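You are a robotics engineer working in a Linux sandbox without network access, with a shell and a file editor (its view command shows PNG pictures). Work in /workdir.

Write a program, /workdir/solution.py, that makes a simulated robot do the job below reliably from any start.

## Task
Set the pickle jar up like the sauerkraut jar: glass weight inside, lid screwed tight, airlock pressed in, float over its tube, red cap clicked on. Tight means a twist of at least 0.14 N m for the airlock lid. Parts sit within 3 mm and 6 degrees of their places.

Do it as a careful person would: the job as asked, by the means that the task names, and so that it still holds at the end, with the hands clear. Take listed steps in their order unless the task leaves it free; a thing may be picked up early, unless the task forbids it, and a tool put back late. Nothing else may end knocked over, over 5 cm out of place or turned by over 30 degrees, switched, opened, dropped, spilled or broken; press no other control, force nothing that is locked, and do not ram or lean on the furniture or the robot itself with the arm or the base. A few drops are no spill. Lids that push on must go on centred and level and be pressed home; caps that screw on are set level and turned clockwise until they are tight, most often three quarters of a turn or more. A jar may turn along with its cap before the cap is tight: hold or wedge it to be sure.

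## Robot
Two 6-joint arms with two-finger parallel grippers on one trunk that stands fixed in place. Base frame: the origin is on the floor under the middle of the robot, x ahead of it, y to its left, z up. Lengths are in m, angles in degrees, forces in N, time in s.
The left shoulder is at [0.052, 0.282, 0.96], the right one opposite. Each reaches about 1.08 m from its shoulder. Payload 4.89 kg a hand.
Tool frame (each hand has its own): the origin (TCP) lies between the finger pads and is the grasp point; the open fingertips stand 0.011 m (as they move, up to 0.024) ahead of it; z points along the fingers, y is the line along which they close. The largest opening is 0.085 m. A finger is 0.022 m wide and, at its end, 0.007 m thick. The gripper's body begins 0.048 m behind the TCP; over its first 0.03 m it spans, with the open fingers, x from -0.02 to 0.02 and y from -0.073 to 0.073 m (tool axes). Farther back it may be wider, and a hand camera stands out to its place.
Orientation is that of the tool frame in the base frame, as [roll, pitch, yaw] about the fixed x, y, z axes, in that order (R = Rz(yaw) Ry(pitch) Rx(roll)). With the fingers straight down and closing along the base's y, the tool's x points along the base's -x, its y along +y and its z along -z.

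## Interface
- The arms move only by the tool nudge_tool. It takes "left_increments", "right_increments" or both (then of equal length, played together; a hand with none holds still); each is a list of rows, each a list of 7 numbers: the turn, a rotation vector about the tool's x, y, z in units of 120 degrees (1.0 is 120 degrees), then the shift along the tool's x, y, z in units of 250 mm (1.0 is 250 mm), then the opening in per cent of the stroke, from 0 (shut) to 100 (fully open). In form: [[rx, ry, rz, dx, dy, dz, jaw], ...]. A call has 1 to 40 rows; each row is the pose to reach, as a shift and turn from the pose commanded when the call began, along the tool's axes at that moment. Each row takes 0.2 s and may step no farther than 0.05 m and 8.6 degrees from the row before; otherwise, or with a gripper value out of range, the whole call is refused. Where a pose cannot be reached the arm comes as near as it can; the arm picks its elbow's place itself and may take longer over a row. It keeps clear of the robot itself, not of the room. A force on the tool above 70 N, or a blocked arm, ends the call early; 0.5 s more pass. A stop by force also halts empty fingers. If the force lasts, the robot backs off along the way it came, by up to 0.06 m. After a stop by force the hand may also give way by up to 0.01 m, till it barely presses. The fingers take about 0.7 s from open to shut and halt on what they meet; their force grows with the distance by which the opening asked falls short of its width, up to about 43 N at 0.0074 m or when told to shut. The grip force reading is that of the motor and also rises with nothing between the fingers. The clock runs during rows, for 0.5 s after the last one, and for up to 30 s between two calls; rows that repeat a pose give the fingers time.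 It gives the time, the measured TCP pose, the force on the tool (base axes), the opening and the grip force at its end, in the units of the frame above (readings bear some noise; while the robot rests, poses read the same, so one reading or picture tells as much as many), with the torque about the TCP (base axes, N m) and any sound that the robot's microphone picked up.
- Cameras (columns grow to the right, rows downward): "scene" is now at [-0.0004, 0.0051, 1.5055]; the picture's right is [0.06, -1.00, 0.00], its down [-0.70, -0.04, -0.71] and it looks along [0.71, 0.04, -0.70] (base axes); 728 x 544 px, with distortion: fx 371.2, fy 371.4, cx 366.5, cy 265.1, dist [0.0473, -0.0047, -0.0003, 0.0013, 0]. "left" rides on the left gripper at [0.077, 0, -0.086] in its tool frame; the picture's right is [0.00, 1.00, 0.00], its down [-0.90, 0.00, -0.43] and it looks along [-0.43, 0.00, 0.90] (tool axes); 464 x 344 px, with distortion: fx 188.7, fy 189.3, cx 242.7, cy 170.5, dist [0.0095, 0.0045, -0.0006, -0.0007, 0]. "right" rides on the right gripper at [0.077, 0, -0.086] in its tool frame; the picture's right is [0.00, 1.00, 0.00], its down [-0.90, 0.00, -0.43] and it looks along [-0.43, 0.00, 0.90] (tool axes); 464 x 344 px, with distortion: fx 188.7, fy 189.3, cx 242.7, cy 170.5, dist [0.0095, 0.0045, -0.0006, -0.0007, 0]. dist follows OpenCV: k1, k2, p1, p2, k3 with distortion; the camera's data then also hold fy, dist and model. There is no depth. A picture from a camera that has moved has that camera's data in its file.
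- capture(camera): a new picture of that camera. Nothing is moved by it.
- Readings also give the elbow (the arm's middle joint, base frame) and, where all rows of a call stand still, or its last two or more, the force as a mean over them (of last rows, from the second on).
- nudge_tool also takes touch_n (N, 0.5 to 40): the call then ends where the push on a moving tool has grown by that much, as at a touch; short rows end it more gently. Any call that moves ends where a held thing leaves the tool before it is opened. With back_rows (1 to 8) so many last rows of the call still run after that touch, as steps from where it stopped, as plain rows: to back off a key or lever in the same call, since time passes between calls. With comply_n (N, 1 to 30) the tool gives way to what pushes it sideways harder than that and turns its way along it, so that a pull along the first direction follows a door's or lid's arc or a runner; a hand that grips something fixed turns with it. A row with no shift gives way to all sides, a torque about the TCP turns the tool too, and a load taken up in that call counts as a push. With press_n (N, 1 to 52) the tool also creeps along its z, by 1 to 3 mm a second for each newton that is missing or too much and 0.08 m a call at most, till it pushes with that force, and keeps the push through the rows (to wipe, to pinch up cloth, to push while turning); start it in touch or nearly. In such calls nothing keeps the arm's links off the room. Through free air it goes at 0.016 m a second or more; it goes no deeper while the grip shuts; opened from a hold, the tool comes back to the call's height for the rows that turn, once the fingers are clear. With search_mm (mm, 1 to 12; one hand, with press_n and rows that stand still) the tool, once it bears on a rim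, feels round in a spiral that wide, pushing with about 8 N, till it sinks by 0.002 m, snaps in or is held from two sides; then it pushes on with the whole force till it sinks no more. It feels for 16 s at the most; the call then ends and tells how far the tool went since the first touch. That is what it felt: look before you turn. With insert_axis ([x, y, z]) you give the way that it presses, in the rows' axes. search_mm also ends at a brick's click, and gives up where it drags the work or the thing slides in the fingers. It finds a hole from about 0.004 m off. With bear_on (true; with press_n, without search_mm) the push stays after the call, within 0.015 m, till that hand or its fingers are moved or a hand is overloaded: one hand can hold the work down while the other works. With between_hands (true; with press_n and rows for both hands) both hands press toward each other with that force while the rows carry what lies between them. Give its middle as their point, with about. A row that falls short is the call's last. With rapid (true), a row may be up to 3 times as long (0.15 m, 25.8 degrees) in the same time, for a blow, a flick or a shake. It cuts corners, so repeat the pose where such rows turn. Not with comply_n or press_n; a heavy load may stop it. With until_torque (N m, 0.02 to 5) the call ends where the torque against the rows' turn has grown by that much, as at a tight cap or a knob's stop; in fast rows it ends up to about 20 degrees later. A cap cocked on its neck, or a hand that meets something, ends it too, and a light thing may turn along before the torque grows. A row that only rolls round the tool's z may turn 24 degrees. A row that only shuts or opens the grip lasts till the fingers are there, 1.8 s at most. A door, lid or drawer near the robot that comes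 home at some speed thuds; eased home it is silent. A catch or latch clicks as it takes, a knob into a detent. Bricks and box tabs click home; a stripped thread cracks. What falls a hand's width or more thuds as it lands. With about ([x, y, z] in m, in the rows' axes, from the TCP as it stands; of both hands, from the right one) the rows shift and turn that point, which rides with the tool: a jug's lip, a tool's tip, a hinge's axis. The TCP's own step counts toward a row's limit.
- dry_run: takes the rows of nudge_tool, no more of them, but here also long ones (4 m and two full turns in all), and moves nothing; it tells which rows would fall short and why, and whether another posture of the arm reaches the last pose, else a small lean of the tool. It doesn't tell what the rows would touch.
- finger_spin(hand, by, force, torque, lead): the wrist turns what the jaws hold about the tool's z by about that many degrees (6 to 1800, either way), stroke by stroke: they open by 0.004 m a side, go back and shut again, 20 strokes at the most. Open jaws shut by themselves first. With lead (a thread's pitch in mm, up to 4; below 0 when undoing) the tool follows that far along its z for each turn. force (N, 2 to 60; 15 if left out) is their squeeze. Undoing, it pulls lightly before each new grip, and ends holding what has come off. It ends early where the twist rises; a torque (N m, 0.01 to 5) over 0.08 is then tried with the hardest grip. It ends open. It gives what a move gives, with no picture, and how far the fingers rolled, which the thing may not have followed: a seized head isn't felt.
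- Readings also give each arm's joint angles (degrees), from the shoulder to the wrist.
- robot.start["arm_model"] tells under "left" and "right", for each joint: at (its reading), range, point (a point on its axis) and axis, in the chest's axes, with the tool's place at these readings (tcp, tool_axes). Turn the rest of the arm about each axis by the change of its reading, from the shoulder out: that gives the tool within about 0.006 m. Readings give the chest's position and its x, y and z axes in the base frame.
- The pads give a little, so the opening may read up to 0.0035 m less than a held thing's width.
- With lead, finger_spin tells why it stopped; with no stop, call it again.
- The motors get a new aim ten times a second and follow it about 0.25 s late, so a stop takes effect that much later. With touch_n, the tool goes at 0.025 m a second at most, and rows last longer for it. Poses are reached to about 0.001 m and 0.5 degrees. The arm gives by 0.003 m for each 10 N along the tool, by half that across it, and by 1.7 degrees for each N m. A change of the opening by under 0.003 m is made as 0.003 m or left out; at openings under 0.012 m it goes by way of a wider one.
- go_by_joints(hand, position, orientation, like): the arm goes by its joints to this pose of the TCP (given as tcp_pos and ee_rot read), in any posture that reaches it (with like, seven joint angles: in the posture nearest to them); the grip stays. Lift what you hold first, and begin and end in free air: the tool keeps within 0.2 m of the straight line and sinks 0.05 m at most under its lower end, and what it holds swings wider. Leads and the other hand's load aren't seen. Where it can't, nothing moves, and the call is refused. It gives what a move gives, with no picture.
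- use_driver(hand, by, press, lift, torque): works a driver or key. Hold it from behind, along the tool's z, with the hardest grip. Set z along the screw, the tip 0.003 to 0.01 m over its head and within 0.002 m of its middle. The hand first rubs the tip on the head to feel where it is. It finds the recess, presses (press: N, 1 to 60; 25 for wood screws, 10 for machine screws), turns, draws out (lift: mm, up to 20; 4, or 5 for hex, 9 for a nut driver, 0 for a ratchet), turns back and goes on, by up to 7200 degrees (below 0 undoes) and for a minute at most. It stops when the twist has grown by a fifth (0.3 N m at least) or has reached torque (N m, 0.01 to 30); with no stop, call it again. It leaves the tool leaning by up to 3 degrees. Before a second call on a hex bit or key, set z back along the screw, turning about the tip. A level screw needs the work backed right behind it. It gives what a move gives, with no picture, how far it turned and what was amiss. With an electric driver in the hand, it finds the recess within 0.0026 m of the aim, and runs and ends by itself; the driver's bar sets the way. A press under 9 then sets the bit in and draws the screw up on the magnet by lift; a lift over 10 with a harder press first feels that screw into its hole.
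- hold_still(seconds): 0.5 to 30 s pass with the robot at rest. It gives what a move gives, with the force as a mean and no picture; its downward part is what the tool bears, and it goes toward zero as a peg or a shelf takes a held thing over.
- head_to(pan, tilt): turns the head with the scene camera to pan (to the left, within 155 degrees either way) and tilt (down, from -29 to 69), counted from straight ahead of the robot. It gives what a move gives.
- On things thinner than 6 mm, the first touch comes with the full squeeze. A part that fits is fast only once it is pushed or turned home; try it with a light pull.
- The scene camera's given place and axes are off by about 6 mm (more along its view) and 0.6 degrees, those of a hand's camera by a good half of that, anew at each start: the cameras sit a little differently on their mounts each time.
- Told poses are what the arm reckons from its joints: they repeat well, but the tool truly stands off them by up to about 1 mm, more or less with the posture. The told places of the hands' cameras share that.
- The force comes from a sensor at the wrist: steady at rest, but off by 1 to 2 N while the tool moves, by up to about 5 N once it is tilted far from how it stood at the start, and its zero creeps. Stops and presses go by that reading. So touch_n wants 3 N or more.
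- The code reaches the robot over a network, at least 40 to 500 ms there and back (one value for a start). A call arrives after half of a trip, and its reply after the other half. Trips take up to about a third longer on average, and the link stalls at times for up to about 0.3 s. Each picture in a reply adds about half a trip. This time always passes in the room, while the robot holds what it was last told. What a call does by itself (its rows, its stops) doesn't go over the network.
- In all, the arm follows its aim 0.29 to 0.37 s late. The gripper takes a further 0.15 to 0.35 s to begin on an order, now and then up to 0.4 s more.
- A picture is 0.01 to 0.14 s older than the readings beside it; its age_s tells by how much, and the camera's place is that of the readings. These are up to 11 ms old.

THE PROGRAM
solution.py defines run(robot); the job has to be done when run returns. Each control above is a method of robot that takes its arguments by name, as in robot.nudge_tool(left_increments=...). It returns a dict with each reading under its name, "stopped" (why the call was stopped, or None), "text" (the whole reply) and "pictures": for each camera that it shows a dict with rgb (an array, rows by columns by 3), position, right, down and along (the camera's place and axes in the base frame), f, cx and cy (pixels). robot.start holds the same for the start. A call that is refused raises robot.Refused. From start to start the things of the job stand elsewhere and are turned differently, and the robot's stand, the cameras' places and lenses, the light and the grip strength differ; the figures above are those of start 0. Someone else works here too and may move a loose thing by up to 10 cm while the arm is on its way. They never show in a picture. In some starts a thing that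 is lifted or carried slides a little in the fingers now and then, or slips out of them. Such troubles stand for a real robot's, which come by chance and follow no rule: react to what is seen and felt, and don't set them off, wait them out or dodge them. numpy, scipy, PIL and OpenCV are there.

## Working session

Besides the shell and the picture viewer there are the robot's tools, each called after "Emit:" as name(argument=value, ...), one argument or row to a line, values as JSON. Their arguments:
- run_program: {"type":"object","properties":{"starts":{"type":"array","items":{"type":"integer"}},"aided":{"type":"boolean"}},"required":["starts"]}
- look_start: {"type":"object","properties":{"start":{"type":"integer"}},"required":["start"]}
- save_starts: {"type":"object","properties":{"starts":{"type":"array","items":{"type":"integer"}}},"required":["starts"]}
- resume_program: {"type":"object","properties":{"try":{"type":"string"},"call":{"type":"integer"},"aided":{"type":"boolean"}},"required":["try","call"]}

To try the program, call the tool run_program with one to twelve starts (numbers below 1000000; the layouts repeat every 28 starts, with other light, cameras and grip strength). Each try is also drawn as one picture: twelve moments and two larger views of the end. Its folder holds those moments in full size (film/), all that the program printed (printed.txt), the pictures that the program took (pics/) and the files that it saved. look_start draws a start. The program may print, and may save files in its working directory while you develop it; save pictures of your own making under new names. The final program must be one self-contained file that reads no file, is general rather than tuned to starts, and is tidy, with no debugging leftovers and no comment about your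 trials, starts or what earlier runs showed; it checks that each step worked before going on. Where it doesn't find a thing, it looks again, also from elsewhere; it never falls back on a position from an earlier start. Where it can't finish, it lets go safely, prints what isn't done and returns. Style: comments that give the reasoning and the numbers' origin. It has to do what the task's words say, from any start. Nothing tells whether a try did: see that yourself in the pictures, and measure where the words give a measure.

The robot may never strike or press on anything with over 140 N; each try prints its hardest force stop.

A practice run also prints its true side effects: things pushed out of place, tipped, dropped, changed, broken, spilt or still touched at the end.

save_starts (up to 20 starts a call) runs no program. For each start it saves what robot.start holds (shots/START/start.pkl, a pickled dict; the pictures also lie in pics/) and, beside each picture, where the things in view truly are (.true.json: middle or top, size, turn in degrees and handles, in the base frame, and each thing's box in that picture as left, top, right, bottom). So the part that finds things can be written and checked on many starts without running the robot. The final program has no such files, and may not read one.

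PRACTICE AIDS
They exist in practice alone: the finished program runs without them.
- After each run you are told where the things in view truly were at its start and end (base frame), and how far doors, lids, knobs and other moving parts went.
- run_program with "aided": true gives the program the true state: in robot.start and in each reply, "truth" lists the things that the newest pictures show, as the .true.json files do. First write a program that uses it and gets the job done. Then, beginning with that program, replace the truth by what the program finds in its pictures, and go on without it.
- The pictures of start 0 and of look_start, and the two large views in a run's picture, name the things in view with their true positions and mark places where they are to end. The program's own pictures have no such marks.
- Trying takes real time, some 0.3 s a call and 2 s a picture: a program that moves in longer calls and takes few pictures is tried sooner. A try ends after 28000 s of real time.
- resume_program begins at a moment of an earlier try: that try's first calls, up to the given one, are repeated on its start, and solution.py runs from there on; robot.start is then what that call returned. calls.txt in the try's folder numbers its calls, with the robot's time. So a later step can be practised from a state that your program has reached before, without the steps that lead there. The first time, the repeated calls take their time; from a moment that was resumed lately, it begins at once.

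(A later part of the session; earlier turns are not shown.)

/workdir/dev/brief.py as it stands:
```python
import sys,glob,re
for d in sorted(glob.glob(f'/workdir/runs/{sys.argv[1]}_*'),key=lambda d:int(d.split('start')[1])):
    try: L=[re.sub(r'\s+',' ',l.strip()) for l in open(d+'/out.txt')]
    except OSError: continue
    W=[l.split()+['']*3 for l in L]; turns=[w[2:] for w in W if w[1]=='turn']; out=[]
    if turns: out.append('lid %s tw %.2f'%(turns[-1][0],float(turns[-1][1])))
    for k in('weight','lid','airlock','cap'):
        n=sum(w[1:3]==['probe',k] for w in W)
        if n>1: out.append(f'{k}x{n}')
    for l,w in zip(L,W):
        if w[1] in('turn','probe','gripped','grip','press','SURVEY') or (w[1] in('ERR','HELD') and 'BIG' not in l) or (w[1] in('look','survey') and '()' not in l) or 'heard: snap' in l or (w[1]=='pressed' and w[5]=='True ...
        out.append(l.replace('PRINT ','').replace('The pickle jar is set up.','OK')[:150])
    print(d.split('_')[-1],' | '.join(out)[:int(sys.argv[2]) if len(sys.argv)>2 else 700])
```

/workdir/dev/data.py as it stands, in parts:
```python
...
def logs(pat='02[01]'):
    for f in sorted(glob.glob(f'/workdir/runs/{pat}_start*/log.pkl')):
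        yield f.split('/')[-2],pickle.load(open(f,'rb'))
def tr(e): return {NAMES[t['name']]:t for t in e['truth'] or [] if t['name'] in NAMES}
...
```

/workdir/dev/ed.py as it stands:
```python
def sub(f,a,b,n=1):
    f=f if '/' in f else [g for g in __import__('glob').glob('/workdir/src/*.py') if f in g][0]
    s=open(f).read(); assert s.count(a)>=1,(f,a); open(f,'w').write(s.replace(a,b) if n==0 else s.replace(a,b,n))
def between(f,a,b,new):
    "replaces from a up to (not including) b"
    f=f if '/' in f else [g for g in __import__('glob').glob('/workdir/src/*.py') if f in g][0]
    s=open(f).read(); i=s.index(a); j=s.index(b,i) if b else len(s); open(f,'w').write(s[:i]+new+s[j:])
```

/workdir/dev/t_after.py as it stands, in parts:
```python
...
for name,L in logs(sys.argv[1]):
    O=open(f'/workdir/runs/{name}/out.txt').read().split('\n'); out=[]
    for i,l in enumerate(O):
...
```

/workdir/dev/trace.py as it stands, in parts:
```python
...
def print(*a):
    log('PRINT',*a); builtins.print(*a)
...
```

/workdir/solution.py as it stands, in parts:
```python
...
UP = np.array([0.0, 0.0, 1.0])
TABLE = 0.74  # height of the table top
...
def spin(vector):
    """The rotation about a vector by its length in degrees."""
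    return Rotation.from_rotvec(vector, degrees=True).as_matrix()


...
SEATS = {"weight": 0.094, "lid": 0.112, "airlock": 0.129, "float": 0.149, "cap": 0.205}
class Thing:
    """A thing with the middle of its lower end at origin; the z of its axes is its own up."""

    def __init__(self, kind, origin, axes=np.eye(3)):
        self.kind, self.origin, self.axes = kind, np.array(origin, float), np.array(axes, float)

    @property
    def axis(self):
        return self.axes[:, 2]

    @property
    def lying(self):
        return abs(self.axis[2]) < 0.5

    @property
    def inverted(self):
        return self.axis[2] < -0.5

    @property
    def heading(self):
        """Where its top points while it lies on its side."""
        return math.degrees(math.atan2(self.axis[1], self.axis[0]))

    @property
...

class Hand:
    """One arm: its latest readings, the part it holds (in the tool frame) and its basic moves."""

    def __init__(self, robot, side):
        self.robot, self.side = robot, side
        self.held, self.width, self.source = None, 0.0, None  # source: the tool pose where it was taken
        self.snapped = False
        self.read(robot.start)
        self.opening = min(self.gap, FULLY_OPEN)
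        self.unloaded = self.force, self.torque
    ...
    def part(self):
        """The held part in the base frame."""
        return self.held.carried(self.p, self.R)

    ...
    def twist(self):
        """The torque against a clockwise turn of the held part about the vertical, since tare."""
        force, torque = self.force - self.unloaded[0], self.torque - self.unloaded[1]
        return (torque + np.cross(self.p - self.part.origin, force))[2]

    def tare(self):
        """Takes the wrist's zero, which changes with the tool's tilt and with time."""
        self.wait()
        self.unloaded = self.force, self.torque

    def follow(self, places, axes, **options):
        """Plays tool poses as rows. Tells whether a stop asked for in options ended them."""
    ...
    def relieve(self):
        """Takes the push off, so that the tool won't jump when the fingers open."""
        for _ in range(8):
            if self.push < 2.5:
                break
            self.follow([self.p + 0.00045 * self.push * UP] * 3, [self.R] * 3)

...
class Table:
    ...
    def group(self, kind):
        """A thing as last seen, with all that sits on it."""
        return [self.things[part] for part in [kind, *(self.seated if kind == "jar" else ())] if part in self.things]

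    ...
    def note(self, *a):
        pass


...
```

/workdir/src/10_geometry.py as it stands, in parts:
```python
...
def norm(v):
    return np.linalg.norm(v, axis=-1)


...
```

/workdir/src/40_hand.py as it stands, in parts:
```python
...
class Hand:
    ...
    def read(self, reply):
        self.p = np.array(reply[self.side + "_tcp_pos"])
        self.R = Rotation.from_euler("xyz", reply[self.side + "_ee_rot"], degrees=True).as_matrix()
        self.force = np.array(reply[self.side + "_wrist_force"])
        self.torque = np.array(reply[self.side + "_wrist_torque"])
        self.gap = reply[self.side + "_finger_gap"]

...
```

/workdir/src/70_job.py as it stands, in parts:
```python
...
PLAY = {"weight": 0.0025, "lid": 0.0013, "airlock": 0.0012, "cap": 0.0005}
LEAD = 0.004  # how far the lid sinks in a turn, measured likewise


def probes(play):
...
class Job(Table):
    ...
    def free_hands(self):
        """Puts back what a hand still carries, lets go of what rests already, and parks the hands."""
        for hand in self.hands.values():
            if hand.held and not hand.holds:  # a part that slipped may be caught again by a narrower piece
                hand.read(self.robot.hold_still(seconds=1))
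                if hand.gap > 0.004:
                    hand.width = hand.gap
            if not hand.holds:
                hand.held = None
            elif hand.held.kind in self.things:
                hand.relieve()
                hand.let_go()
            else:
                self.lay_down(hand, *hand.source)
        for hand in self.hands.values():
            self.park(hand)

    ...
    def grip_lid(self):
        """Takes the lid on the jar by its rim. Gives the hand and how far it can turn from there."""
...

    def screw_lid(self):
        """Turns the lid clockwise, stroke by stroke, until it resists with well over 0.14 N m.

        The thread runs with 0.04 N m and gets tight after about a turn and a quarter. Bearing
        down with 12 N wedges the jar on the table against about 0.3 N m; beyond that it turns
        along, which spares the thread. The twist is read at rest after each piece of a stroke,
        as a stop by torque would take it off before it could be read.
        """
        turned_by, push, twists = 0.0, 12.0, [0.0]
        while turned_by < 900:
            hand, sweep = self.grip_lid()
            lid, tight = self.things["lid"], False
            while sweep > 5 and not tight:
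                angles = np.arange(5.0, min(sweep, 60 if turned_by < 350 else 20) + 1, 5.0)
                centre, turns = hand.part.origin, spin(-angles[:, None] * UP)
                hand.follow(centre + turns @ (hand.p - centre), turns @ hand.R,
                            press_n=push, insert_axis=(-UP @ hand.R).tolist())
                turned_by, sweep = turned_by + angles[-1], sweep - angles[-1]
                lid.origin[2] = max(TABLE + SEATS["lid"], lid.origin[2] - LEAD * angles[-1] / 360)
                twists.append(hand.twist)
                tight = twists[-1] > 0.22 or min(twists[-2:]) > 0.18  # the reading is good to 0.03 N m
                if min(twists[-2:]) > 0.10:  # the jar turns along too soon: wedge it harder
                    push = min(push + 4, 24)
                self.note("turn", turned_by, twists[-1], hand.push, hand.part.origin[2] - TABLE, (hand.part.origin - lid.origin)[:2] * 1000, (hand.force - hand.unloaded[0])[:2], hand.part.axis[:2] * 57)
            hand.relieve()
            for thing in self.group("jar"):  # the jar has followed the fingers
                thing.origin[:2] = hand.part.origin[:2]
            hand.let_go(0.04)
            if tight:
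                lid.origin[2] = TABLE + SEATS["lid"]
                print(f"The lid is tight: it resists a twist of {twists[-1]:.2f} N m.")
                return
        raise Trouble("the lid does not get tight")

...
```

Emit:
run_program(
  starts=[154,155,156,157,158,159,160,161,162,163,164,165],
  aided=true,
)

```text
start 154: the program ran to its end; ended at 576 s after 292 calls; force stops 0; side effects: none; picture: runs/046_start154/film.png
truly, at the start (base frame, m): pickle jar middle [0.882, 0.063, 0.803], turned -174.0 degrees; glass weight middle [0.643, 0.033, 0.754], turned -48.0 degrees; airlock float middle [0.747, 0.066, 0.763], turned 156.0 degrees; airlock lid middle [0.796, 0.232, 0.757], turned 141.0 degrees; airlock middle [0.837, -0.116, 0.757], turned -164.0 degrees; airlock cap middle [0.881, -0.038, 0.746], turned 46.0 degrees; drying block middle [0.8, -0.061, 0.754], turned -92.0 degrees
truly, at the end (base frame, m): pickle jar middle [0.882, 0.065, 0.803], turned -178.0 degrees; glass weight middle [0.882, 0.065, 0.848], turned -30.0 degrees; airlock float middle [0.882, 0.065, 0.913], turned 151.0 degrees; airlock lid middle [0.882, 0.065, 0.869], turned 9.0 degrees; airlock middle [0.882, 0.065, 0.911], turned -151.0 degrees; airlock cap middle [0.882, 0.065, 0.951], turned 57.0 degrees
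The lid is tight: it resists a twist of 0.26 N m.
The pickle jar is set up.

start 155: the program ran to its end; ended at 853 s after 355 calls; force stops 0; side effects: none; picture: runs/046_start155/film.png
truly, at the start (base frame, m): pickle jar middle [0.7, 0.135, 0.803], turned 175.0 degrees; glass weight middle [0.728, 0.029, 0.754], turned 112.0 degrees; airlock float middle [0.625, -0.034, 0.763], turned 38.0 degrees; airlock lid middle [0.578, 0.191, 0.757], turned 23.0 degrees; airlock middle [0.752, -0.081, 0.757], turned -8.0 degrees; airlock cap middle [0.605, -0.137, 0.746], turned 40.0 degrees; chew tower leaflet middle [0.831, 0.48, 0.873], turned 90.0 degrees; drying block middle [0.725, -0.134, 0.754], turned -105.0 degrees
truly, at the end (base frame, m): pickle jar middle [0.694, 0.134, 0.803], turned 128.0 degrees; glass weight middle [0.693, 0.135, 0.848], turned 34.0 degrees; airlock float middle [0.694, 0.134, 0.913], turned 59.0 degrees; airlock lid middle [0.694, 0.134, 0.869], turned -114.0 degrees; airlock middle [0.694, 0.134, 0.911], turned -137.0 degrees; airlock cap middle [0.694, 0.134, 0.951], turned 69.0 degrees
The lid is tight: it resists a twist of 0.28 N m.
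Setting the airlock: the airlock left the fingers.
Setting the airlock: the airlock left the fingers.
The pickle jar is set up.

start 156: the program ran to its end; ended at 577 s after 263 calls; force stops 0; side effects: none; picture: runs/046_start156/film.png
truly, at the start (base frame, m): pickle jar middle [0.918, 0.162, 0.803], turned -22.0 degrees; glass weight middle [0.911, 0.293, 0.754], turned -20.0 degrees; airlock float middle [0.79, 0.112, 0.763], turned 170.0 degrees; airlock lid middle [0.665, 0.128, 0.757], turned -13.0 degrees; airlock middle [0.68, -0.072, 0.757], turned -143.0 degrees; airlock cap middle [0.775, 0.257, 0.746], turned -111.0 degrees
truly, at the end (base frame, m): pickle jar middle [0.916, 0.157, 0.803], turned -43.0 degrees; glass weight middle [0.916, 0.157, 0.848], turned -41.0 degrees; airlock float middle [0.916, 0.157, 0.913], turned 171.0 degrees; airlock lid middle [0.916, 0.157, 0.869], turned -104.0 degrees; airlock middle [0.916, 0.157, 0.911], turned -151.0 degrees; airlock cap middle [0.916, 0.157, 0.951], turned -121.0 degrees
The lid is tight: it resists a twist of 0.30 N m.
The pickle jar is set up.

start 157: the program ran to its end; ended at 598 s after 267 calls; force stops 0; side effects: none; picture: runs/046_start157/film.png
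truly, at the start (base frame, m): pickle jar middle [0.676, 0.331, 0.803], turned 57.0 degrees; glass weight middle [0.898, 0.18, 0.754], turned 159.0 degrees; airlock float middle [0.916, 0.099, 0.763], turned 151.0 degrees; airlock lid middle [0.653, -0.066, 0.757], turned 19.0 degrees; airlock middle [0.824, 0.012, 0.757], turned 6.0 degrees; airlock cap middle [0.694, 0.103, 0.746], turned 103.0 degrees; drying block middle [0.79, -0.05, 0.754], turned -90.0 degrees; chew tower leaflet middle [0.881, 0.53, 0.873], turned 90.0 degrees
truly, at the end (base frame, m): pickle jar middle [0.675, 0.329, 0.803], turned 53.0 degrees; airlock float middle [0.676, 0.33, 0.913], turned 126.0 degrees; airlock lid middle [0.675, 0.329, 0.869], turned -42.0 degrees; airlock middle [0.675, 0.329, 0.911], turned -152.0 degrees; airlock cap middle [0.675, 0.329, 0.951], turned 136.0 degrees
The lid is tight: it resists a twist of 0.25 N m.
The pickle jar is set up.

start 158: the program ran to its end; ended at 493 s after 275 calls; force stops 0; side effects: none; picture: runs/046_start158/film.png
truly, at the start (base frame, m): pickle jar middle [0.896, 0.295, 0.803], turned 23.0 degrees; glass weight middle [0.953, 0.152, 0.754], turned 92.0 degrees; airlock float middle [0.759, 0.098, 0.763], turned 164.0 degrees; airlock lid middle [0.759, 0.196, 0.757], turned 60.0 degrees; airlock middle [0.81, 0.335, 0.757], turned 158.0 degrees; airlock cap middle [0.813, 0.105, 0.746], turned -167.0 degrees; drying block middle [0.89, 0.05, 0.754], turned -90.0 degrees
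truly, at the end (base frame, m): pickle jar middle [0.895, 0.294, 0.803], turned 15.0 degrees; glass weight middle [0.895, 0.295, 0.848], turned 94.0 degrees; airlock float middle [0.895, 0.296, 0.913], turned 167.0 degrees; airlock lid middle [0.895, 0.294, 0.869], turned -8.0 degrees; airlock middle [0.895, 0.294, 0.911], turned -169.0 degrees; airlock cap middle [0.895, 0.294, 0.951], turned -143.0 degrees
The lid is tight: it resists a twist of 0.28 N m.
The pickle jar is set up.

start 159: the program ran to its end; ended at 488 s after 258 calls; force stops 0; side effects: none; picture: runs/046_start159/film.png
truly, at the start (base frame, m): pickle jar middle [0.698, 0.123, 0.803], turned -109.0 degrees; glass weight middle [0.777, 0.241, 0.754], turned -161.0 degrees; airlock float middle [0.814, 0.136, 0.763], turned 107.0 degrees; airlock lid middle [0.667, 0.345, 0.757], turned 165.0 degrees; airlock middle [0.794, -0.044, 0.757], turned 9.0 degrees; airlock cap middle [0.683, 0.243, 0.746], turned -34.0 degrees
truly, at the end (base frame, m): pickle jar middle [0.699, 0.128, 0.803], turned -125.0 degrees; glass weight middle [0.701, 0.128, 0.848], turned 167.0 degrees; airlock float middle [0.698, 0.128, 0.913], turned 138.0 degrees; airlock lid middle [0.699, 0.128, 0.869], turned 65.0 degrees; airlock middle [0.699, 0.128, 0.911], turned -153.0 degrees; airlock cap middle [0.699, 0.128, 0.951], turned 2.0 degrees
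The lid is tight: it resists a twist of 0.26 N m.
The pickle jar is set up.

start 160: the program ran to its end; ended at 601 s after 290 calls; force stops 0; side effects: none; picture: runs/046_start160/film.png
truly, at the start (base frame, m): pickle jar middle [0.678, -0.062, 0.803], turned -21.0 degrees; glass weight middle [0.904, 0.031, 0.754], turned 50.0 degrees; airlock float middle [0.832, 0.085, 0.763], turned 175.0 degrees; airlock lid middle [0.678, 0.174, 0.757], turned -21.0 degrees; airlock middle [0.798, -0.182, 0.757], turned -79.0 degrees; airlock cap middle [0.609, -0.157, 0.746], turned 94.0 degrees; drying block middle [0.736, -0.187, 0.754], turned -90.0 degrees
truly, at the end (base frame, m): pickle jar middle [0.688, -0.061, 0.803], turned -56.0 degrees; glass weight middle [0.688, -0.062, 0.848], turned -19.0 degrees; airlock float middle [0.687, -0.061, 0.913], turned 158.0 degrees; airlock lid middle [0.688, -0.061, 0.869], turned -163.0 degrees; airlock middle [0.688, -0.061, 0.911], turned 163.0 degrees; airlock cap middle [0.688, -0.061, 0.951], turned 104.0 degrees
The lid is tight: it resists a twist of 0.25 N m.
The pickle jar is set up.

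start 161: the program ran to its end; ended at 455 s after 244 calls; force stops 0; side effects: none; picture: runs/046_start161/film.png
truly, at the start (base frame, m): pickle jar middle [0.728, 0.165, 0.803], turned 97.0 degrees; glass weight middle [1.023, 0.193, 0.754], turned -6.0 degrees; airlock float middle [0.835, 0.069, 0.763], turned -179.0 degrees; airlock lid middle [0.769, 0.292, 0.757], turned 0.0 degrees; airlock middle [0.872, 0.146, 0.757], turned 21.0 degrees; airlock cap middle [0.959, 0.069, 0.746], turned 152.0 degrees; drying block middle [0.89, -0.05, 0.754], turned -90.0 degrees
truly, at the end (base frame, m): pickle jar middle [0.723, 0.168, 0.803], turned 84.0 degrees; glass weight middle [0.724, 0.168, 0.848], turned -18.0 degrees; airlock float middle [0.723, 0.169, 0.913], turned -176.0 degrees; airlock lid middle [0.723, 0.168, 0.869], turned -127.0 degrees; airlock middle [0.723, 0.168, 0.911], turned -170.0 degrees; airlock cap middle [0.723, 0.168, 0.951], turned 162.0 degrees
The lid is tight: it resists a twist of 0.25 N m.
The pickle jar is set up.

start 162: the program ran to its end; ended at 502 s after 278 calls; force stops 0; side effects: none; picture: runs/046_start162/film.png
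truly, at the start (base frame, m): pickle jar middle [0.796, 0.106, 0.803], turned -93.0 degrees; glass weight middle [0.841, 0.198, 0.754], turned -170.0 degrees; airlock float middle [0.82, 0.276, 0.763], turned 152.0 degrees; airlock lid middle [1.026, 0.149, 0.757], turned -2.0 degrees; airlock middle [0.707, -0.004, 0.757], turned -153.0 degrees; airlock cap middle [0.976, 0.012, 0.746], turned 141.0 degrees
truly, at the end (base frame, m): pickle jar middle [0.797, 0.105, 0.803], turned -96.0 degrees; glass weight middle [0.797, 0.106, 0.848], turned -114.0 degrees; airlock float middle [0.797, 0.105, 0.913], turned 139.0 degrees; airlock lid middle [0.797, 0.105, 0.869], turned -73.0 degrees; airlock middle [0.797, 0.105, 0.911], turned -151.0 degrees; airlock cap middle [0.797, 0.105, 0.951], turned 154.0 degrees
The lid is tight: it resists a twist of 0.23 N m.
The pickle jar is set up.

start 163: the program ran to its end; ended at 484 s after 257 calls; force stops 0; side effects: none; picture: runs/046_start163/film.png
truly, at the start (base frame, m): pickle jar middle [0.887, 0.104, 0.803], turned 120.0 degrees; glass weight middle [0.869, 0.26, 0.754], turned 113.0 degrees; airlock float middle [0.71, -0.002, 0.763], turned -125.0 degrees; airlock lid middle [0.754, 0.215, 0.757], turned 29.0 degrees; airlock middle [0.876, -0.041, 0.757], turned -119.0 degrees; airlock cap middle [0.788, -0.102, 0.746], turned -22.0 degrees; drying block middle [0.932, -0.068, 0.754], turned -110.0 degrees
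truly, at the end (base frame, m): pickle jar middle [0.886, 0.104, 0.803], turned 120.0 degrees; glass weight middle [0.886, 0.104, 0.848], turned 83.0 degrees; airlock float middle [0.886, 0.103, 0.913], turned -119.0 degrees; airlock lid middle [0.886, 0.104, 0.869], turned -61.0 degrees; airlock middle [0.886, 0.104, 0.911], turned 167.0 degrees; airlock cap middle [0.886, 0.104, 0.951], turned -11.0 degrees
The lid is tight: it resists a twist of 0.25 N m.
The pickle jar is set up.

start 164: the program ran to its end; ended at 539 s after 274 calls; force stops 0; side effects: none; picture: runs/046_start164/film.png
truly, at the start (base frame, m): pickle jar middle [0.723, -0.058, 0.803], turned -138.0 degrees; glass weight middle [0.841, 0.106, 0.754], turned -111.0 degrees; airlock float middle [0.833, 0.267, 0.763], turned 69.0 degrees; airlock lid middle [0.687, 0.104, 0.757], turned -77.0 degrees; airlock middle [0.884, -0.021, 0.757], turned -2.0 degrees; airlock cap middle [0.844, 0.202, 0.746], turned 42.0 degrees; drying block middle [0.892, -0.083, 0.754], turned -79.0 degrees
truly, at the end (base frame, m): pickle jar middle [0.727, -0.059, 0.803], turned -168.0 degrees; glass weight middle [0.728, -0.06, 0.848], turned -152.0 degrees; airlock float middle [0.727, -0.059, 0.913], turned 20.0 degrees; airlock lid middle [0.727, -0.059, 0.869], turned 153.0 degrees; airlock middle [0.727, -0.059, 0.911], turned 138.0 degrees; airlock cap middle [0.727, -0.059, 0.951], turned 22.0 degrees
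The lid is tight: it resists a twist of 0.36 N m.
The pickle jar is set up.

start 165: the program ran to its end; ended at 528 s after 270 calls; force stops 0; side effects: none; picture: runs/046_start165/film.png
truly, at the start (base frame, m): pickle jar middle [0.788, 0.231, 0.803], turned -29.0 degrees; glass weight middle [0.917, 0.068, 0.754], turned 90.0 degrees; airlock float middle [0.749, -0.113, 0.763], turned 49.0 degrees; airlock lid middle [0.814, 0.1, 0.757], turned -112.0 degrees; airlock middle [0.772, -0.023, 0.757], turned -104.0 degrees; airlock cap middle [0.81, -0.095, 0.746], turned 93.0 degrees; drying block middle [0.89, -0.05, 0.754], turned -90.0 degrees
truly, at the end (base frame, m): pickle jar middle [0.788, 0.232, 0.803], turned -49.0 degrees; glass weight middle [0.789, 0.232, 0.848], turned 86.0 degrees; airlock float middle [0.788, 0.233, 0.913], turned 77.0 degrees; airlock lid middle [0.788, 0.232, 0.869], turned 169.0 degrees; airlock middle [0.788, 0.232, 0.911], turned -171.0 degrees; airlock cap middle [0.788, 0.232, 0.951], turned 71.0 degrees
The lid is tight: it resists a twist of 0.18 N m.
The pickle jar is set up.
```

```bash
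cd /workdir && python3 dev/brief.py 046 420; echo; grep turn runs/046_start165/out.txt | tail -7 | cut -c1-120; python3 - <<'EOF'
import sys; sys.path.insert(0,'/workdir/dev')
from data import *
for name,L in logs('046'):
    if '157' in name:
        print([(e['tag'],tr(e)['weight']['centre'],tr(e)['weight']['tilt'],tr(e).get('jar',{}).get('centre')) for e in L if 'weight' in tr(e)][-2:])
EOF
```

```text
start154 lid 450 tw 0.26 | [89] missed weight (-7.569e-05 -0.0001073 5.265e-05) | [92] MOVED weight 0.06597 | [288] The lid is tight: it resists a twist of 0.26 N m. | [345] LAID | [461] drop (-0.1266 -0.2143) | [576] OK | [576] END cpu 60
start155 lid 500 tw 0.28 | [313] The lid is tight: it resists a twist of 0.28 N m. | [355] EVENT stopped in row 1 (right hand): the held thing left the tool; the commanded pose is now the measured one | [357] Setting the airlock: the airlock left the fingers. | [480] EVENT stopped in row 5 (right hand): the held thing left the tool; the commanded pose is now the measured one | [482] Setting the airlock: the airlock left the f
start156 lid 470 tw 0.30 | [310] The lid is tight: it resists a twist of 0.30 N m. | [457] drop (0.1181 -0.3899) | [577] OK | [577] END cpu 47
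start157 lid 450 tw 0.25 | [306] The lid is tight: it resists a twist of 0.25 N m. | [360] LAID | [518] drop (-0.02175 -0.4266) | [598] OK | [598] END cpu 63
start158 lid 460 tw 0.28 | [246] The lid is tight: it resists a twist of 0.28 N m. | [294] LAID | [404] drop (0.265 0.06213) | [435] missed cap (-0.0002102 -0.0002033 0.0002958) | [438] MOVED cap 0.09715 | [493] OK | [493] END cpu 54
start159 lid 460 tw 0.26 | [268] The lid is tight: it resists a twist of 0.26 N m. | [398] drop (0.02903 0.323) | [488] OK | [488] END cpu 44
start160 lid 480 tw 0.25 | [85] MOVED weight 0.0643 | [300] The lid is tight: it resists a twist of 0.25 N m. | [356] LAID | [498] drop (0.2581 -0.0559) | [601] OK | [601] END cpu 64
start161 lid 460 tw 0.25 | airlockx2 | [253] The lid is tight: it resists a twist of 0.25 N m. | [378] drop (-0.09946 0.3796) | [455] OK | [455] END cpu 44
start162 lid 450 tw 0.23 | airlockx2 | capx4 | [255] The lid is tight: it resists a twist of 0.23 N m. | [382] drop (0.2067 -0.2353) | [502] OK | [502] END cpu 50
start163 lid 450 tw 0.25 | [251] The lid is tight: it resists a twist of 0.25 N m. | [292] LAID | [416] drop (-0.3451 -0.2964) | [484] OK | [484] END cpu 50
start164 lid 480 tw 0.36 | [86] missed weight (0.0002085 -0.0005737 5.265e-05) | [89] MOVED weight 0.0552 | [285] The lid is tight: it resists a twist of 0.36 N m. | [341] LAID | [472] drop (0.03463 0.1925) | [539] OK | [539] END cpu 58
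start165 lid 470 tw 0.18 | [268] The lid is tight: it resists a twist of 0.18 N m. | [390] drop (0.05728 -0.3047) | [423] missed cap (8.974e-05 -9.245e-05 0.0003958) | [426] MOVED cap 0.05262 | [528] OK | [528] END cpu 49

[213] turn 300 0.02105 13.4 0.1137 (-0.2581 0.3098) (-1.9 0.8) (0.2928 0.1151)
[215] turn 330 0.01023 11 0.1133 (-0.2358 0.1656) (-2.3 0) (0.196 0.03421)
[255] turn 390 0.03006 11.5 0.1129 (-0.5763 -0.596) (-2.1 -2.2) (-0.01745 0.09794)
[257] turn 410 0.01008 12 0.1127 (-0.6192 -0.5869) (-5.7 -1.2) (0.1154 0.0805)
[259] turn 430 0.07989 12.1 0.1123 (-0.5087 0.4582) (-5.2 -0.1) (0.08616 -0.04974)
[260] turn 450 0.2199 12 0.1121 (-0.2997 0.9693) (-3.1 0.6) (0.06448 -0.07576)
[262] turn 470 0.18 10.7 0.1117 (0.8142 0.3799) (0.4 0.1) (-0.2801 -0.1031)
[('539 at cap', [0.676, 0.329, 0.848], 0, [0.675, 0.329, 0.803]), ('569 at jar', [0.676, 0.329, 0.848], 0, [0.675, 0.329, 0.803])]
```

```bash
cd /workdir && cat > dev/t_jarturn.py <<'EOF'
import sys,re; sys.path.insert(0,'/workdir/dev')
from data import *
for name,L in logs(sys.argv[1]):
    txt=open(f'/workdir/runs/{name}/out.txt').read().split('\n')
    turns=[(float(l[1:l.index(']')]),[float(x) for x in re.findall(r'-?[\d.]+(?:e-?\d+)?',l[l.index('turn')+4:])]) for l in txt if '] turn' in l]
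    grips=[(float(l[1:l.index(']')]),l.split()[3][0]+l.split()[5]) for l in txt if 'gripped lid' in l]
    if not turns: continue
    J=[(float(e['tag'].split()[0]),tr(e)['jar']['yaw'],np.array(tr(e)['jar']['centre'][:2])) for e in L if 'jar' in tr(e)]
    s=''; strokes=[g for g in grips if g[0]>=max(x[0] for x in grips if x[0]<turns[0][0])]
    for i,(t,h) in enumerate(strokes):
        t1=strokes[i+1][0] if i+1<len(strokes) else 1e9
        T=[x for x in turns if t<=x[0]<t1]
        if not T: continue
        a=[j for j in J if j[0]<=t][-1]; b=[j for j in J if j[0]>=T[-1][0]]
        if not b: continue
        b=b[0]; F=np.mean([np.hypot(*x[1][6:8]) for x in T])
        s+=f' | {h} to {T[-1][1][0]:.0f}: jar {(b[1]-a[1]+180)%360-180:4.0f} {np.linalg.norm(b[2]-a[2])*1e3:3.0f}mm F{F:.1f}'
    print(name[-3:],s,'tw',[round(x[1][1],2) for x in turns[-3:]])
EOF
python3 dev/t_jarturn.py '04[26]'
```

```text
136  | r-0 to 320: jar  -17   3mm F4.2 | r-0 to 480: jar  -19   4mm F4.6 tw [0.03, 0.11, 0.24]
138  | r-0 to 310: jar   -4   2mm F4.3 | r-0 to 470: jar  -14   2mm F3.3 tw [0.04, 0.21, 0.26]
144  | r-0 to 310: jar  -20   3mm F4.6 | r-0 to 490: jar  -21   3mm F4.5 tw [0.04, 0.11, 0.23]
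145  | r-0 to 310: jar  -11   6mm F4.8 | r-0 to 470: jar  -12   4mm F4.2 tw [0.06, 0.15, 0.25]
146  | l12 to 160: jar    0   0mm F2.6 | l12 to 320: jar   -2   1mm F4.3 | l12 to 460: jar   -8   2mm F2.8 tw [0.07, 0.19, 0.25]
147  | l-0 to 290: jar    0   1mm F1.5 | l-0 to 450: jar   -4   1mm F4.0 tw [0.03, 0.11, 0.26]
148  | l-0 to 330: jar    0   0mm F3.0 | l0 to 470: jar  -19   1mm F1.5 tw [0.08, 0.21, 0.32]
149  | r0 to 310: jar   -5   3mm F4.1 | r-0 to 450: jar   -2   1mm F2.1 tw [0.04, 0.05, 0.24]
150  | l0 to 340: jar    0   1mm F2.8 | l-0 to 460: jar  -10   1mm F0.9 tw [0.01, 0.21, 0.26]
151  | r-0 to 310: jar  -13   4mm F5.2 | r-0 to 490: jar  -29   2mm F3.6 tw [0.11, 0.2, 0.25]
152  | l0 to 330: jar   -2   1mm F1.7 | l-0 to 450: jar   -1   0mm F1.2 tw [0.01, 0.09, 0.24]
153  | l-0 to 250: jar    0   0mm F2.9 tw [0.02, 0.09, 0.24]
154  | l0 to 330: jar    0   1mm F3.0 | l0 to 450: jar   -3   1mm F3.3 tw [0.03, 0.1, 0.26]
155  | r-0 to 300: jar   -9   2mm F3.9 | r0 to 500: jar  -38   3mm F3.5 tw [0.15, 0.19, 0.28]
156  | l0 to 330: jar   -1   0mm F2.5 | l-0 to 470: jar  -20   1mm F3.2 tw [0.13, 0.19, 0.3]
157  | l-0 to 330: jar   -3   1mm F2.7 | l-0 to 450: jar   -1   1mm F2.2 tw [0.06, 0.12, 0.25]
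158  | l0 to 340: jar    0   1mm F2.8 | l0 to 460: jar   -8   1mm F2.8 tw [0.02, 0.17, 0.28]
159  | r-0 to 300: jar   -4   3mm F5.5 | r-0 to 460: jar  -11   3mm F4.6 tw [0.05, 0.11, 0.26]
160  | r-0 to 320: jar  -22   6mm F5.2 | r0 to 480: jar  -13   5mm F5.3 tw [0.03, 0.09, 0.25]
161  | r-0 to 300: jar   -3   2mm F3.6 | r0 to 460: jar  -10   3mm F2.7 tw [0.05, 0.16, 0.25]
162  | l-0 to 330: jar   -1   0mm F3.6 | l0 to 450: jar   -2   1mm F3.0 tw [0.02, 0.04, 0.23]
163  | l-0 to 330: jar    0   0mm F1.8 | l-0 to 450: jar    0   0mm F1.1 tw [0.03, 0.11, 0.25]
164  | r0 to 320: jar   -5   2mm F4.2 | r-0 to 480: jar  -24   3mm F3.5 tw [0.13, 0.2, 0.36]
165  | l-0 to 330: jar    0   0mm F2.2 | l-0 to 470: jar  -20   1mm F3.5 tw [0.08, 0.22, 0.18]
```

```bash
cd /workdir && cp -r src /tmp/src_046 && cat > /tmp/e6.py <<'EOF'
import sys; sys.path.insert(0,'/workdir/dev')
from ed import *
between('job','    def screw_lid(self):','            hand.relieve()\n            for thing in self.group("jar")','''    def screw_lid(self):
        """Turns the lid clockwise, stroke by stroke, until it resists with well over 0.14 N m.

        The thread runs with 0.04 N m and gets tight after about a turn and a quarter, the twist
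        then growing by 0.007 N m a degree. Bearing down with 12 N wedges the jar on the table
        against 0.2 to 0.3 N m; beyond that it turns along, which spares the thread. The twist is
        read at rest after each piece of a stroke, as a stop by torque would take it off first.
        """
        turned_by, push, twist = 0.0, 12.0, 0.0
        while turned_by < 900:
            hand, sweep = self.grip_lid()
            lid = self.things["lid"]
            while sweep > 5 and twist < TIGHT:
                piece = 60 if turned_by < 350 else 20
                if twist > 0.07:  # the thread bites: go on in short pieces, and wedge the jar harder
                    piece, push = 10, min(push + 4, 20)
                angles = np.arange(5.0, min(sweep, piece) + 1, 5.0)
                centre, turns = hand.part.origin, spin(-angles[:, None] * UP)
                # The lid's axis is known to 2 mm, so the hand follows its pull lest it drag the jar.
                drift = GIVE * hand.load * [1, 1, 0]
                hand.follow(centre + drift + turns @ (hand.p - centre), turns @ hand.R,
                            press_n=push, insert_axis=(-UP @ hand.R).tolist())
                turned_by, sweep, twist = turned_by + angles[-1], sweep - angles[-1], hand.twist
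                lid.origin[2] = max(TABLE + SEATS["lid"], lid.origin[2] - LEAD * angles[-1] / 360)
                self.note("turn", turned_by, twist, hand.push, hand.part.origin[2] - TABLE, (hand.part.origin - lid.origin)[:2] * 1000, hand.load[:2], hand.part.axis[:2] * 57)
''')
sub('job','''            if tight:
''','''            if twist >= TIGHT:
''')
sub('job','{twists[-1]:.2f}','{twist:.2f}')
sub('job','''LEAD = 0.004  # how far the lid sinks in a turn, measured likewise
''','''LEAD = 0.004  # how far the lid sinks in a turn, measured likewise
TIGHT = 0.21  # N m: the 0.14 asked for, plus the thread's own 0.04 and the reading's error of 0.03
''')
sub('hand','''    @property
    def push(self):
        """The force with which the tool bears down, since tare."""
        return self.force[2] - self.unloaded[0][2]
''','''    @property
    def load(self):
        """The force on the tool, since tare."""
        return self.force - self.unloaded[0]

    @property
    def push(self):
        """The force with which the tool bears down, since tare."""
        return self.load[2]
''')
sub('hand','''        force, torque = self.force - self.unloaded[0], self.torque - self.unloaded[1]
        return (torque + np.cross(self.p - self.part.origin, force))[2]
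''','''        return (self.torque - self.unloaded[1] + np.cross(self.p - self.part.origin, self.load))[2]
''')
sub('hand','self.p + 0.00045 * self.push * UP','self.p + GIVE * self.push * UP')
sub('hand','''class Hand:
''','''GIVE = 0.00045  # how far the tool gives for each N, as measured by pressing on the jar


class Hand:
''')
EOF
python3 /tmp/e6.py; cat src/*.py dev/trace.py > solution.py; python3 -c "import ast;ast.parse(open('solution.py').read())"; grep -n "def screw_lid" -A42 src/70_job.py | tail -16
```

```text
224-                thing.origin[:2] = hand.part.origin[:2]
225-            hand.let_go(0.04)
226-            if twist >= TIGHT:
227-                lid.origin[2] = TABLE + SEATS["lid"]
228-                print(f"The lid is tight: it resists a twist of {twist:.2f} N m.")
229-                return
230-        raise Trouble("the lid does not get tight")
231-
232-    def press_pose(self, kind, opening):
233-        """The hand and tool pose that set the fingertips best on a seated part's top."""
234-        top, options = self.things[kind].top, []
235-        for side, around in self.around().items():
236-            others, stack = split_stack(self.things["jar"], around)
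237-            parked = norm(self.hands[side].p - PARK * MIRROR[side]) < 0.01
238-            for tilt in (0, 12, -12, 24, -24):
239-                R = attitude(HEADINGS, tilt)
```

Emit:
run_program(
  starts=[136,144,151,155,160,166,167,168,169,170,171,181],
  aided=true,
)

```text
start 136: the program ran to its end; ended at 993 s after 495 calls; force stops 0; side effects: none; picture: runs/047_start136/film.png
truly, at the start (base frame, m): pickle jar middle [0.723, -0.058, 0.803], turned -138.0 degrees; glass weight middle [0.841, 0.106, 0.754], turned -111.0 degrees; airlock float middle [0.833, 0.267, 0.763], turned 69.0 degrees; airlock lid middle [0.687, 0.104, 0.757], turned -77.0 degrees; airlock middle [0.884, -0.021, 0.757], turned -2.0 degrees; airlock cap middle [0.844, 0.202, 0.746], turned 42.0 degrees
truly, at the end (base frame, m): pickle jar middle [0.724, -0.052, 0.803], turned -138.0 degrees; glass weight middle [0.726, -0.052, 0.848], turned -131.0 degrees; airlock float middle [0.723, -0.05, 0.913], turned 29.0 degrees; airlock lid middle [0.724, -0.052, 0.869], turned -172.0 degrees; airlock middle [0.724, -0.052, 0.911], turned 4.0 degrees; airlock cap middle [0.724, -0.052, 0.951], turned 17.0 degrees
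The lid is tight: it resists a twist of 0.25 N m.
Setting the airlock: the airlock left the fingers.
Setting the airlock: the airlock does not go home.
The pickle jar is set up.

start 144: the program ran to its end; ended at 489 s after 251 calls; force stops 0; side effects: none; picture: runs/047_start144/film.png
truly, at the start (base frame, m): pickle jar middle [0.767, 0.078, 0.803], turned -38.0 degrees; glass weight middle [0.996, 0.096, 0.754], turned -162.0 degrees; airlock float middle [0.814, -0.062, 0.763], turned 106.0 degrees; airlock lid middle [0.792, -0.143, 0.757], turned -6.0 degrees; airlock middle [0.867, -0.22, 0.757], turned -3.0 degrees; airlock cap middle [0.973, -0.058, 0.746], turned -9.0 degrees; drying block middle [0.89, -0.15, 0.754], turned -90.0 degrees; chew tower leaflet middle [0.981, 0.43, 0.873], turned 90.0 degrees
truly, at the end (base frame, m): pickle jar middle [0.765, 0.081, 0.803], turned -46.0 degrees; glass weight middle [0.765, 0.081, 0.848], turned -180.0 degrees; airlock float middle [0.765, 0.081, 0.913], turned 112.0 degrees; airlock lid middle [0.765, 0.081, 0.869], turned -75.0 degrees; airlock middle [0.765, 0.081, 0.911], turned -140.0 degrees; airlock cap middle [0.765, 0.081, 0.951], turned 1.0 degrees
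The lid is tight: it resists a twist of 0.23 N m.
The pickle jar is set up.

start 151: the program ran to its end; ended at 513 s after 286 calls; force stops 0; side effects: none; picture: runs/047_start151/film.png
truly, at the start (base frame, m): pickle jar middle [0.675, -0.028, 0.803], turned -20.0 degrees; glass weight middle [0.681, 0.237, 0.754], turned 118.0 degrees; airlock float middle [0.791, 0.287, 0.763], turned -102.0 degrees; airlock lid middle [0.808, 0.16, 0.757], turned -54.0 degrees; airlock middle [0.705, 0.091, 0.757], turned 113.0 degrees; airlock cap middle [0.856, 0.262, 0.746], turned 30.0 degrees; drying block middle [0.84, 0.0, 0.754], turned -90.0 degrees; chew tower leaflet middle [0.931, 0.58, 0.873], turned 90.0 degrees
truly, at the end (base frame, m): pickle jar middle [0.671, -0.032, 0.803], turned -31.0 degrees; glass weight middle [0.671, -0.033, 0.848], turned 74.0 degrees; airlock float middle [0.671, -0.031, 0.913], turned -133.0 degrees; airlock lid middle [0.671, -0.032, 0.869], turned -175.0 degrees; airlock middle [0.671, -0.032, 0.911], turned 170.0 degrees; airlock cap middle [0.671, -0.032, 0.951], turned 0.0 degrees
The lid is tight: it resists a twist of 0.25 N m.
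The pickle jar is set up.

start 155: the program ran to its end; ended at 707 s after 310 calls; force stops 0; side effects: none; picture: runs/047_start155/film.png
truly, at the start (base frame, m): pickle jar middle [0.7, 0.135, 0.803], turned 175.0 degrees; glass weight middle [0.728, 0.029, 0.754], turned 112.0 degrees; airlock float middle [0.625, -0.034, 0.763], turned 38.0 degrees; airlock lid middle [0.578, 0.191, 0.757], turned 23.0 degrees; airlock middle [0.752, -0.081, 0.757], turned -8.0 degrees; airlock cap middle [0.605, -0.137, 0.746], turned 40.0 degrees; chew tower leaflet middle [0.831, 0.48, 0.873], turned 90.0 degrees; drying block middle [0.725, -0.134, 0.754], turned -105.0 degrees
truly, at the end (base frame, m): pickle jar middle [0.697, 0.133, 0.803], turned 171.0 degrees; glass weight middle [0.697, 0.133, 0.848], turned 74.0 degrees; airlock float middle [0.697, 0.133, 0.913], turned 59.0 degrees; airlock lid middle [0.697, 0.133, 0.869], turned -82.0 degrees; airlock middle [0.697, 0.133, 0.911], turned -160.0 degrees; airlock cap middle [0.697, 0.133, 0.951], turned 69.0 degrees
Setting the weight: the weight left the fingers.
The lid is tight: it resists a twist of 0.23 N m.
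The pickle jar is set up.

start 160: the program ran to its end; ended at 1358 s after 530 calls; force stops 0; side effects: pickle lock on the floor; picture: runs/047_start160/film.png
truly, at the start (base frame, m): pickle jar middle [0.678, -0.062, 0.803], turned -21.0 degrees; glass weight middle [0.904, 0.031, 0.754], turned 50.0 degrees; airlock float middle [0.832, 0.085, 0.763], turned 175.0 degrees; airlock lid middle [0.678, 0.174, 0.757], turned -21.0 degrees; airlock middle [0.798, -0.182, 0.757], turned -79.0 degrees; airlock cap middle [0.609, -0.157, 0.746], turned 94.0 degrees; drying block middle [0.736, -0.187, 0.754], turned -90.0 degrees
truly, at the end (base frame, m): pickle jar middle [0.678, -0.06, 0.803], turned -26.0 degrees; glass weight middle [0.68, -0.06, 0.848], turned 21.0 degrees; airlock float middle [0.832, 0.085, 0.763], turned 175.0 degrees; airlock lid middle [0.678, -0.06, 0.869], turned -134.0 degrees; airlock middle [0.766, -0.389, 0.018], turned -153.0 degrees; airlock cap middle [0.609, -0.157, 0.746], turned 94.0 degrees
The lid is tight: it resists a twist of 0.25 N m.
Setting the airlock: the airlock left the fingers.
Setting the airlock: the airlock can't be found.
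Setting the airlock: the airlock can't be found.
Setting the airlock: the airlock can't be found.
Setting the airlock: the airlock can't be found.
Setting the airlock: the airlock can't be found.
Setting the airlock: the airlock can't be found.
Setting the airlock: the airlock can't be found.
Not done: airlock pressed in, float over its tube, red cap clicked on.

start 166: the program ran to its end; ended at 462 s after 258 calls; force stops 0; side effects: none; picture: runs/047_start166/film.png
truly, at the start (base frame, m): pickle jar middle [0.74, 0.141, 0.803], turned 133.0 degrees; glass weight middle [0.635, 0.281, 0.754], turned 137.0 degrees; airlock float middle [0.891, 0.026, 0.763], turned 62.0 degrees; airlock lid middle [0.966, 0.231, 0.757], turned 72.0 degrees; airlock middle [0.62, -0.037, 0.757], turned -105.0 degrees; airlock cap middle [0.794, 0.291, 0.746], turned 57.0 degrees; drying block middle [0.79, 0.0, 0.754], turned -90.0 degrees; chew tower leaflet middle [0.881, 0.58, 0.873], turned 90.0 degrees
truly, at the end (base frame, m): pickle jar middle [0.739, 0.142, 0.803], turned 131.0 degrees; glass weight middle [0.739, 0.144, 0.848], turned 125.0 degrees; airlock float middle [0.739, 0.143, 0.913], turned 70.0 degrees; airlock lid middle [0.739, 0.142, 0.869], turned -86.0 degrees; airlock middle [0.739, 0.142, 0.911], turned -150.0 degrees; airlock cap middle [0.739, 0.142, 0.951], turned 6.0 degrees
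The lid is tight: it resists a twist of 0.26 N m.
The pickle jar is set up.

start 167: the program ran to its end; ended at 441 s after 239 calls; force stops 0; side effects: none; picture: runs/047_start167/film.png
truly, at the start (base frame, m): pickle jar middle [0.897, 0.095, 0.803], turned 99.0 degrees; glass weight middle [0.874, 0.235, 0.754], turned 49.0 degrees; airlock float middle [0.674, -0.05, 0.763], turned 90.0 degrees; airlock lid middle [0.759, 0.195, 0.757], turned -133.0 degrees; airlock middle [0.73, -0.079, 0.757], turned -105.0 degrees; airlock cap middle [0.691, 0.066, 0.746], turned 166.0 degrees
truly, at the end (base frame, m): pickle jar middle [0.896, 0.095, 0.803], turned 97.0 degrees; glass weight middle [0.896, 0.094, 0.848], turned 16.0 degrees; airlock float middle [0.896, 0.095, 0.913], turned 114.0 degrees; airlock lid middle [0.896, 0.095, 0.869], turned 135.0 degrees; airlock middle [0.896, 0.095, 0.911], turned -168.0 degrees; airlock cap middle [0.896, 0.095, 0.951], turned 167.0 degrees
The lid is tight: it resists a twist of 0.24 N m.
The pickle jar is set up.

start 168: the program ran to its end; ended at 602 s after 326 calls; force stops 0; side effects: none; picture: runs/047_start168/film.png
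truly, at the start (base frame, m): pickle jar middle [0.798, 0.128, 0.803], turned -58.0 degrees; glass weight middle [0.663, 0.282, 0.754], turned 21.0 degrees; airlock float middle [0.866, -0.086, 0.763], turned 7.0 degrees; airlock lid middle [0.678, 0.143, 0.757], turned 109.0 degrees; airlock middle [0.64, -0.026, 0.757], turned 10.0 degrees; airlock cap middle [0.627, -0.116, 0.746], turned -49.0 degrees
truly, at the end (base frame, m): pickle jar middle [0.797, 0.129, 0.803], turned -59.0 degrees; glass weight middle [0.797, 0.13, 0.848], turned 7.0 degrees; airlock float middle [0.798, 0.132, 0.913], turned -162.0 degrees; airlock lid middle [0.797, 0.129, 0.869], turned 18.0 degrees; airlock middle [0.797, 0.129, 0.911], turned -148.0 degrees; airlock cap middle [0.797, 0.129, 0.951], turned -28.0 degrees
The lid is tight: it resists a twist of 0.24 N m.
Setting the float: the float left the fingers.
The pickle jar is set up.

start 169: the program ran to its end; ended at 453 s after 243 calls; force stops 0; side effects: none; picture: runs/047_start169/film.png
truly, at the start (base frame, m): pickle jar middle [0.858, -0.04, 0.803], turned 81.0 degrees; glass weight middle [0.996, 0.107, 0.754], turned 117.0 degrees; airlock float middle [0.672, -0.115, 0.763], turned 108.0 degrees; airlock lid middle [0.776, 0.088, 0.757], turned 7.0 degrees; airlock middle [0.689, -0.205, 0.757], turned -31.0 degrees; airlock cap middle [0.737, -0.103, 0.746], turned -32.0 degrees
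truly, at the end (base frame, m): pickle jar middle [0.855, -0.041, 0.803], turned 80.0 degrees; glass weight middle [0.856, -0.041, 0.848], turned 105.0 degrees; airlock float middle [0.855, -0.041, 0.913], turned 106.0 degrees; airlock lid middle [0.855, -0.041, 0.869], turned -92.0 degrees; airlock middle [0.855, -0.041, 0.911], turned -159.0 degrees; airlock cap middle [0.855, -0.041, 0.951], turned -22.0 degrees
The lid is tight: it resists a twist of 0.25 N m.
The pickle jar is set up.

start 170: the program ran to its end; ended at 426 s after 236 calls; force stops 0; side effects: none; picture: runs/047_start170/film.png
truly, at the start (base frame, m): pickle jar middle [0.887, 0.11, 0.803], turned 103.0 degrees; glass weight middle [1.001, 0.18, 0.754], turned -166.0 degrees; airlock float middle [0.901, 0.202, 0.763], turned 113.0 degrees; airlock lid middle [0.791, 0.231, 0.757], turned -127.0 degrees; airlock middle [0.773, -0.02, 0.757], turned 79.0 degrees; airlock cap middle [0.726, 0.079, 0.746], turned -23.0 degrees; drying block middle [0.84, 0.0, 0.754], turned -90.0 degrees
truly, at the end (base frame, m): pickle jar middle [0.886, 0.111, 0.803], turned 102.0 degrees; glass weight middle [0.886, 0.111, 0.848], turned -137.0 degrees; airlock float middle [0.886, 0.111, 0.913], turned 156.0 degrees; airlock lid middle [0.886, 0.111, 0.869], turned 134.0 degrees; airlock middle [0.886, 0.111, 0.911], turned -150.0 degrees; airlock cap middle [0.886, 0.111, 0.951], turned -23.0 degrees
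The lid is tight: it resists a twist of 0.25 N m.
The pickle jar is set up.

start 171: the program ran to its end; ended at 686 s after 377 calls; force stops 0; side effects: none; picture: runs/047_start171/film.png
truly, at the start (base frame, m): pickle jar middle [0.815, 0.112, 0.803], turned 119.0 degrees; glass weight middle [0.893, 0.16, 0.754], turned 124.0 degrees; airlock float middle [0.939, 0.068, 0.763], turned -54.0 degrees; airlock lid middle [0.723, 0.27, 0.757], turned -17.0 degrees; airlock middle [0.842, 0.225, 0.757], turned -79.0 degrees; airlock cap middle [0.759, 0.004, 0.746], turned 143.0 degrees; drying block middle [0.84, 0.0, 0.754], turned -90.0 degrees
truly, at the end (base frame, m): pickle jar middle [0.814, 0.112, 0.803], turned 118.0 degrees; glass weight middle [0.816, 0.113, 0.848], turned -157.0 degrees; airlock float middle [0.814, 0.112, 0.913], turned -85.0 degrees; airlock lid middle [0.814, 0.112, 0.869], turned -89.0 degrees; airlock middle [0.814, 0.112, 0.911], turned 175.0 degrees; airlock cap middle [0.814, 0.112, 0.951], turned 124.0 degrees
Setting the lid: the lid left the fingers.
The lid is tight: it resists a twist of 0.25 N m.
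The pickle jar is set up.

start 181: the program ran to its end; ended at 534 s after 277 calls; force stops 0; side effects: none; picture: runs/047_start181/film.png
truly, at the start (base frame, m): pickle jar middle [0.774, 0.133, 0.803], turned 162.0 degrees; glass weight middle [0.652, 0.188, 0.754], turned 78.0 degrees; airlock float middle [0.704, 0.032, 0.763], turned 28.0 degrees; airlock lid middle [0.622, -0.062, 0.757], turned 142.0 degrees; airlock middle [0.872, -0.044, 0.757], turned -16.0 degrees; airlock cap middle [0.775, -0.009, 0.746], turned -123.0 degrees; drying block middle [0.839, -0.101, 0.754], turned -90.0 degrees
truly, at the end (base frame, m): pickle jar middle [0.771, 0.133, 0.803], turned 162.0 degrees; glass weight middle [0.772, 0.133, 0.848], turned 78.0 degrees; airlock float middle [0.769, 0.133, 0.913], turned 6.0 degrees; airlock lid middle [0.771, 0.133, 0.869], turned 93.0 degrees; airlock middle [0.771, 0.133, 0.911], turned -143.0 degrees; airlock cap middle [0.771, 0.133, 0.951], turned -103.0 degrees
The lid is tight: it resists a twist of 0.24 N m.
The pickle jar is set up.
```

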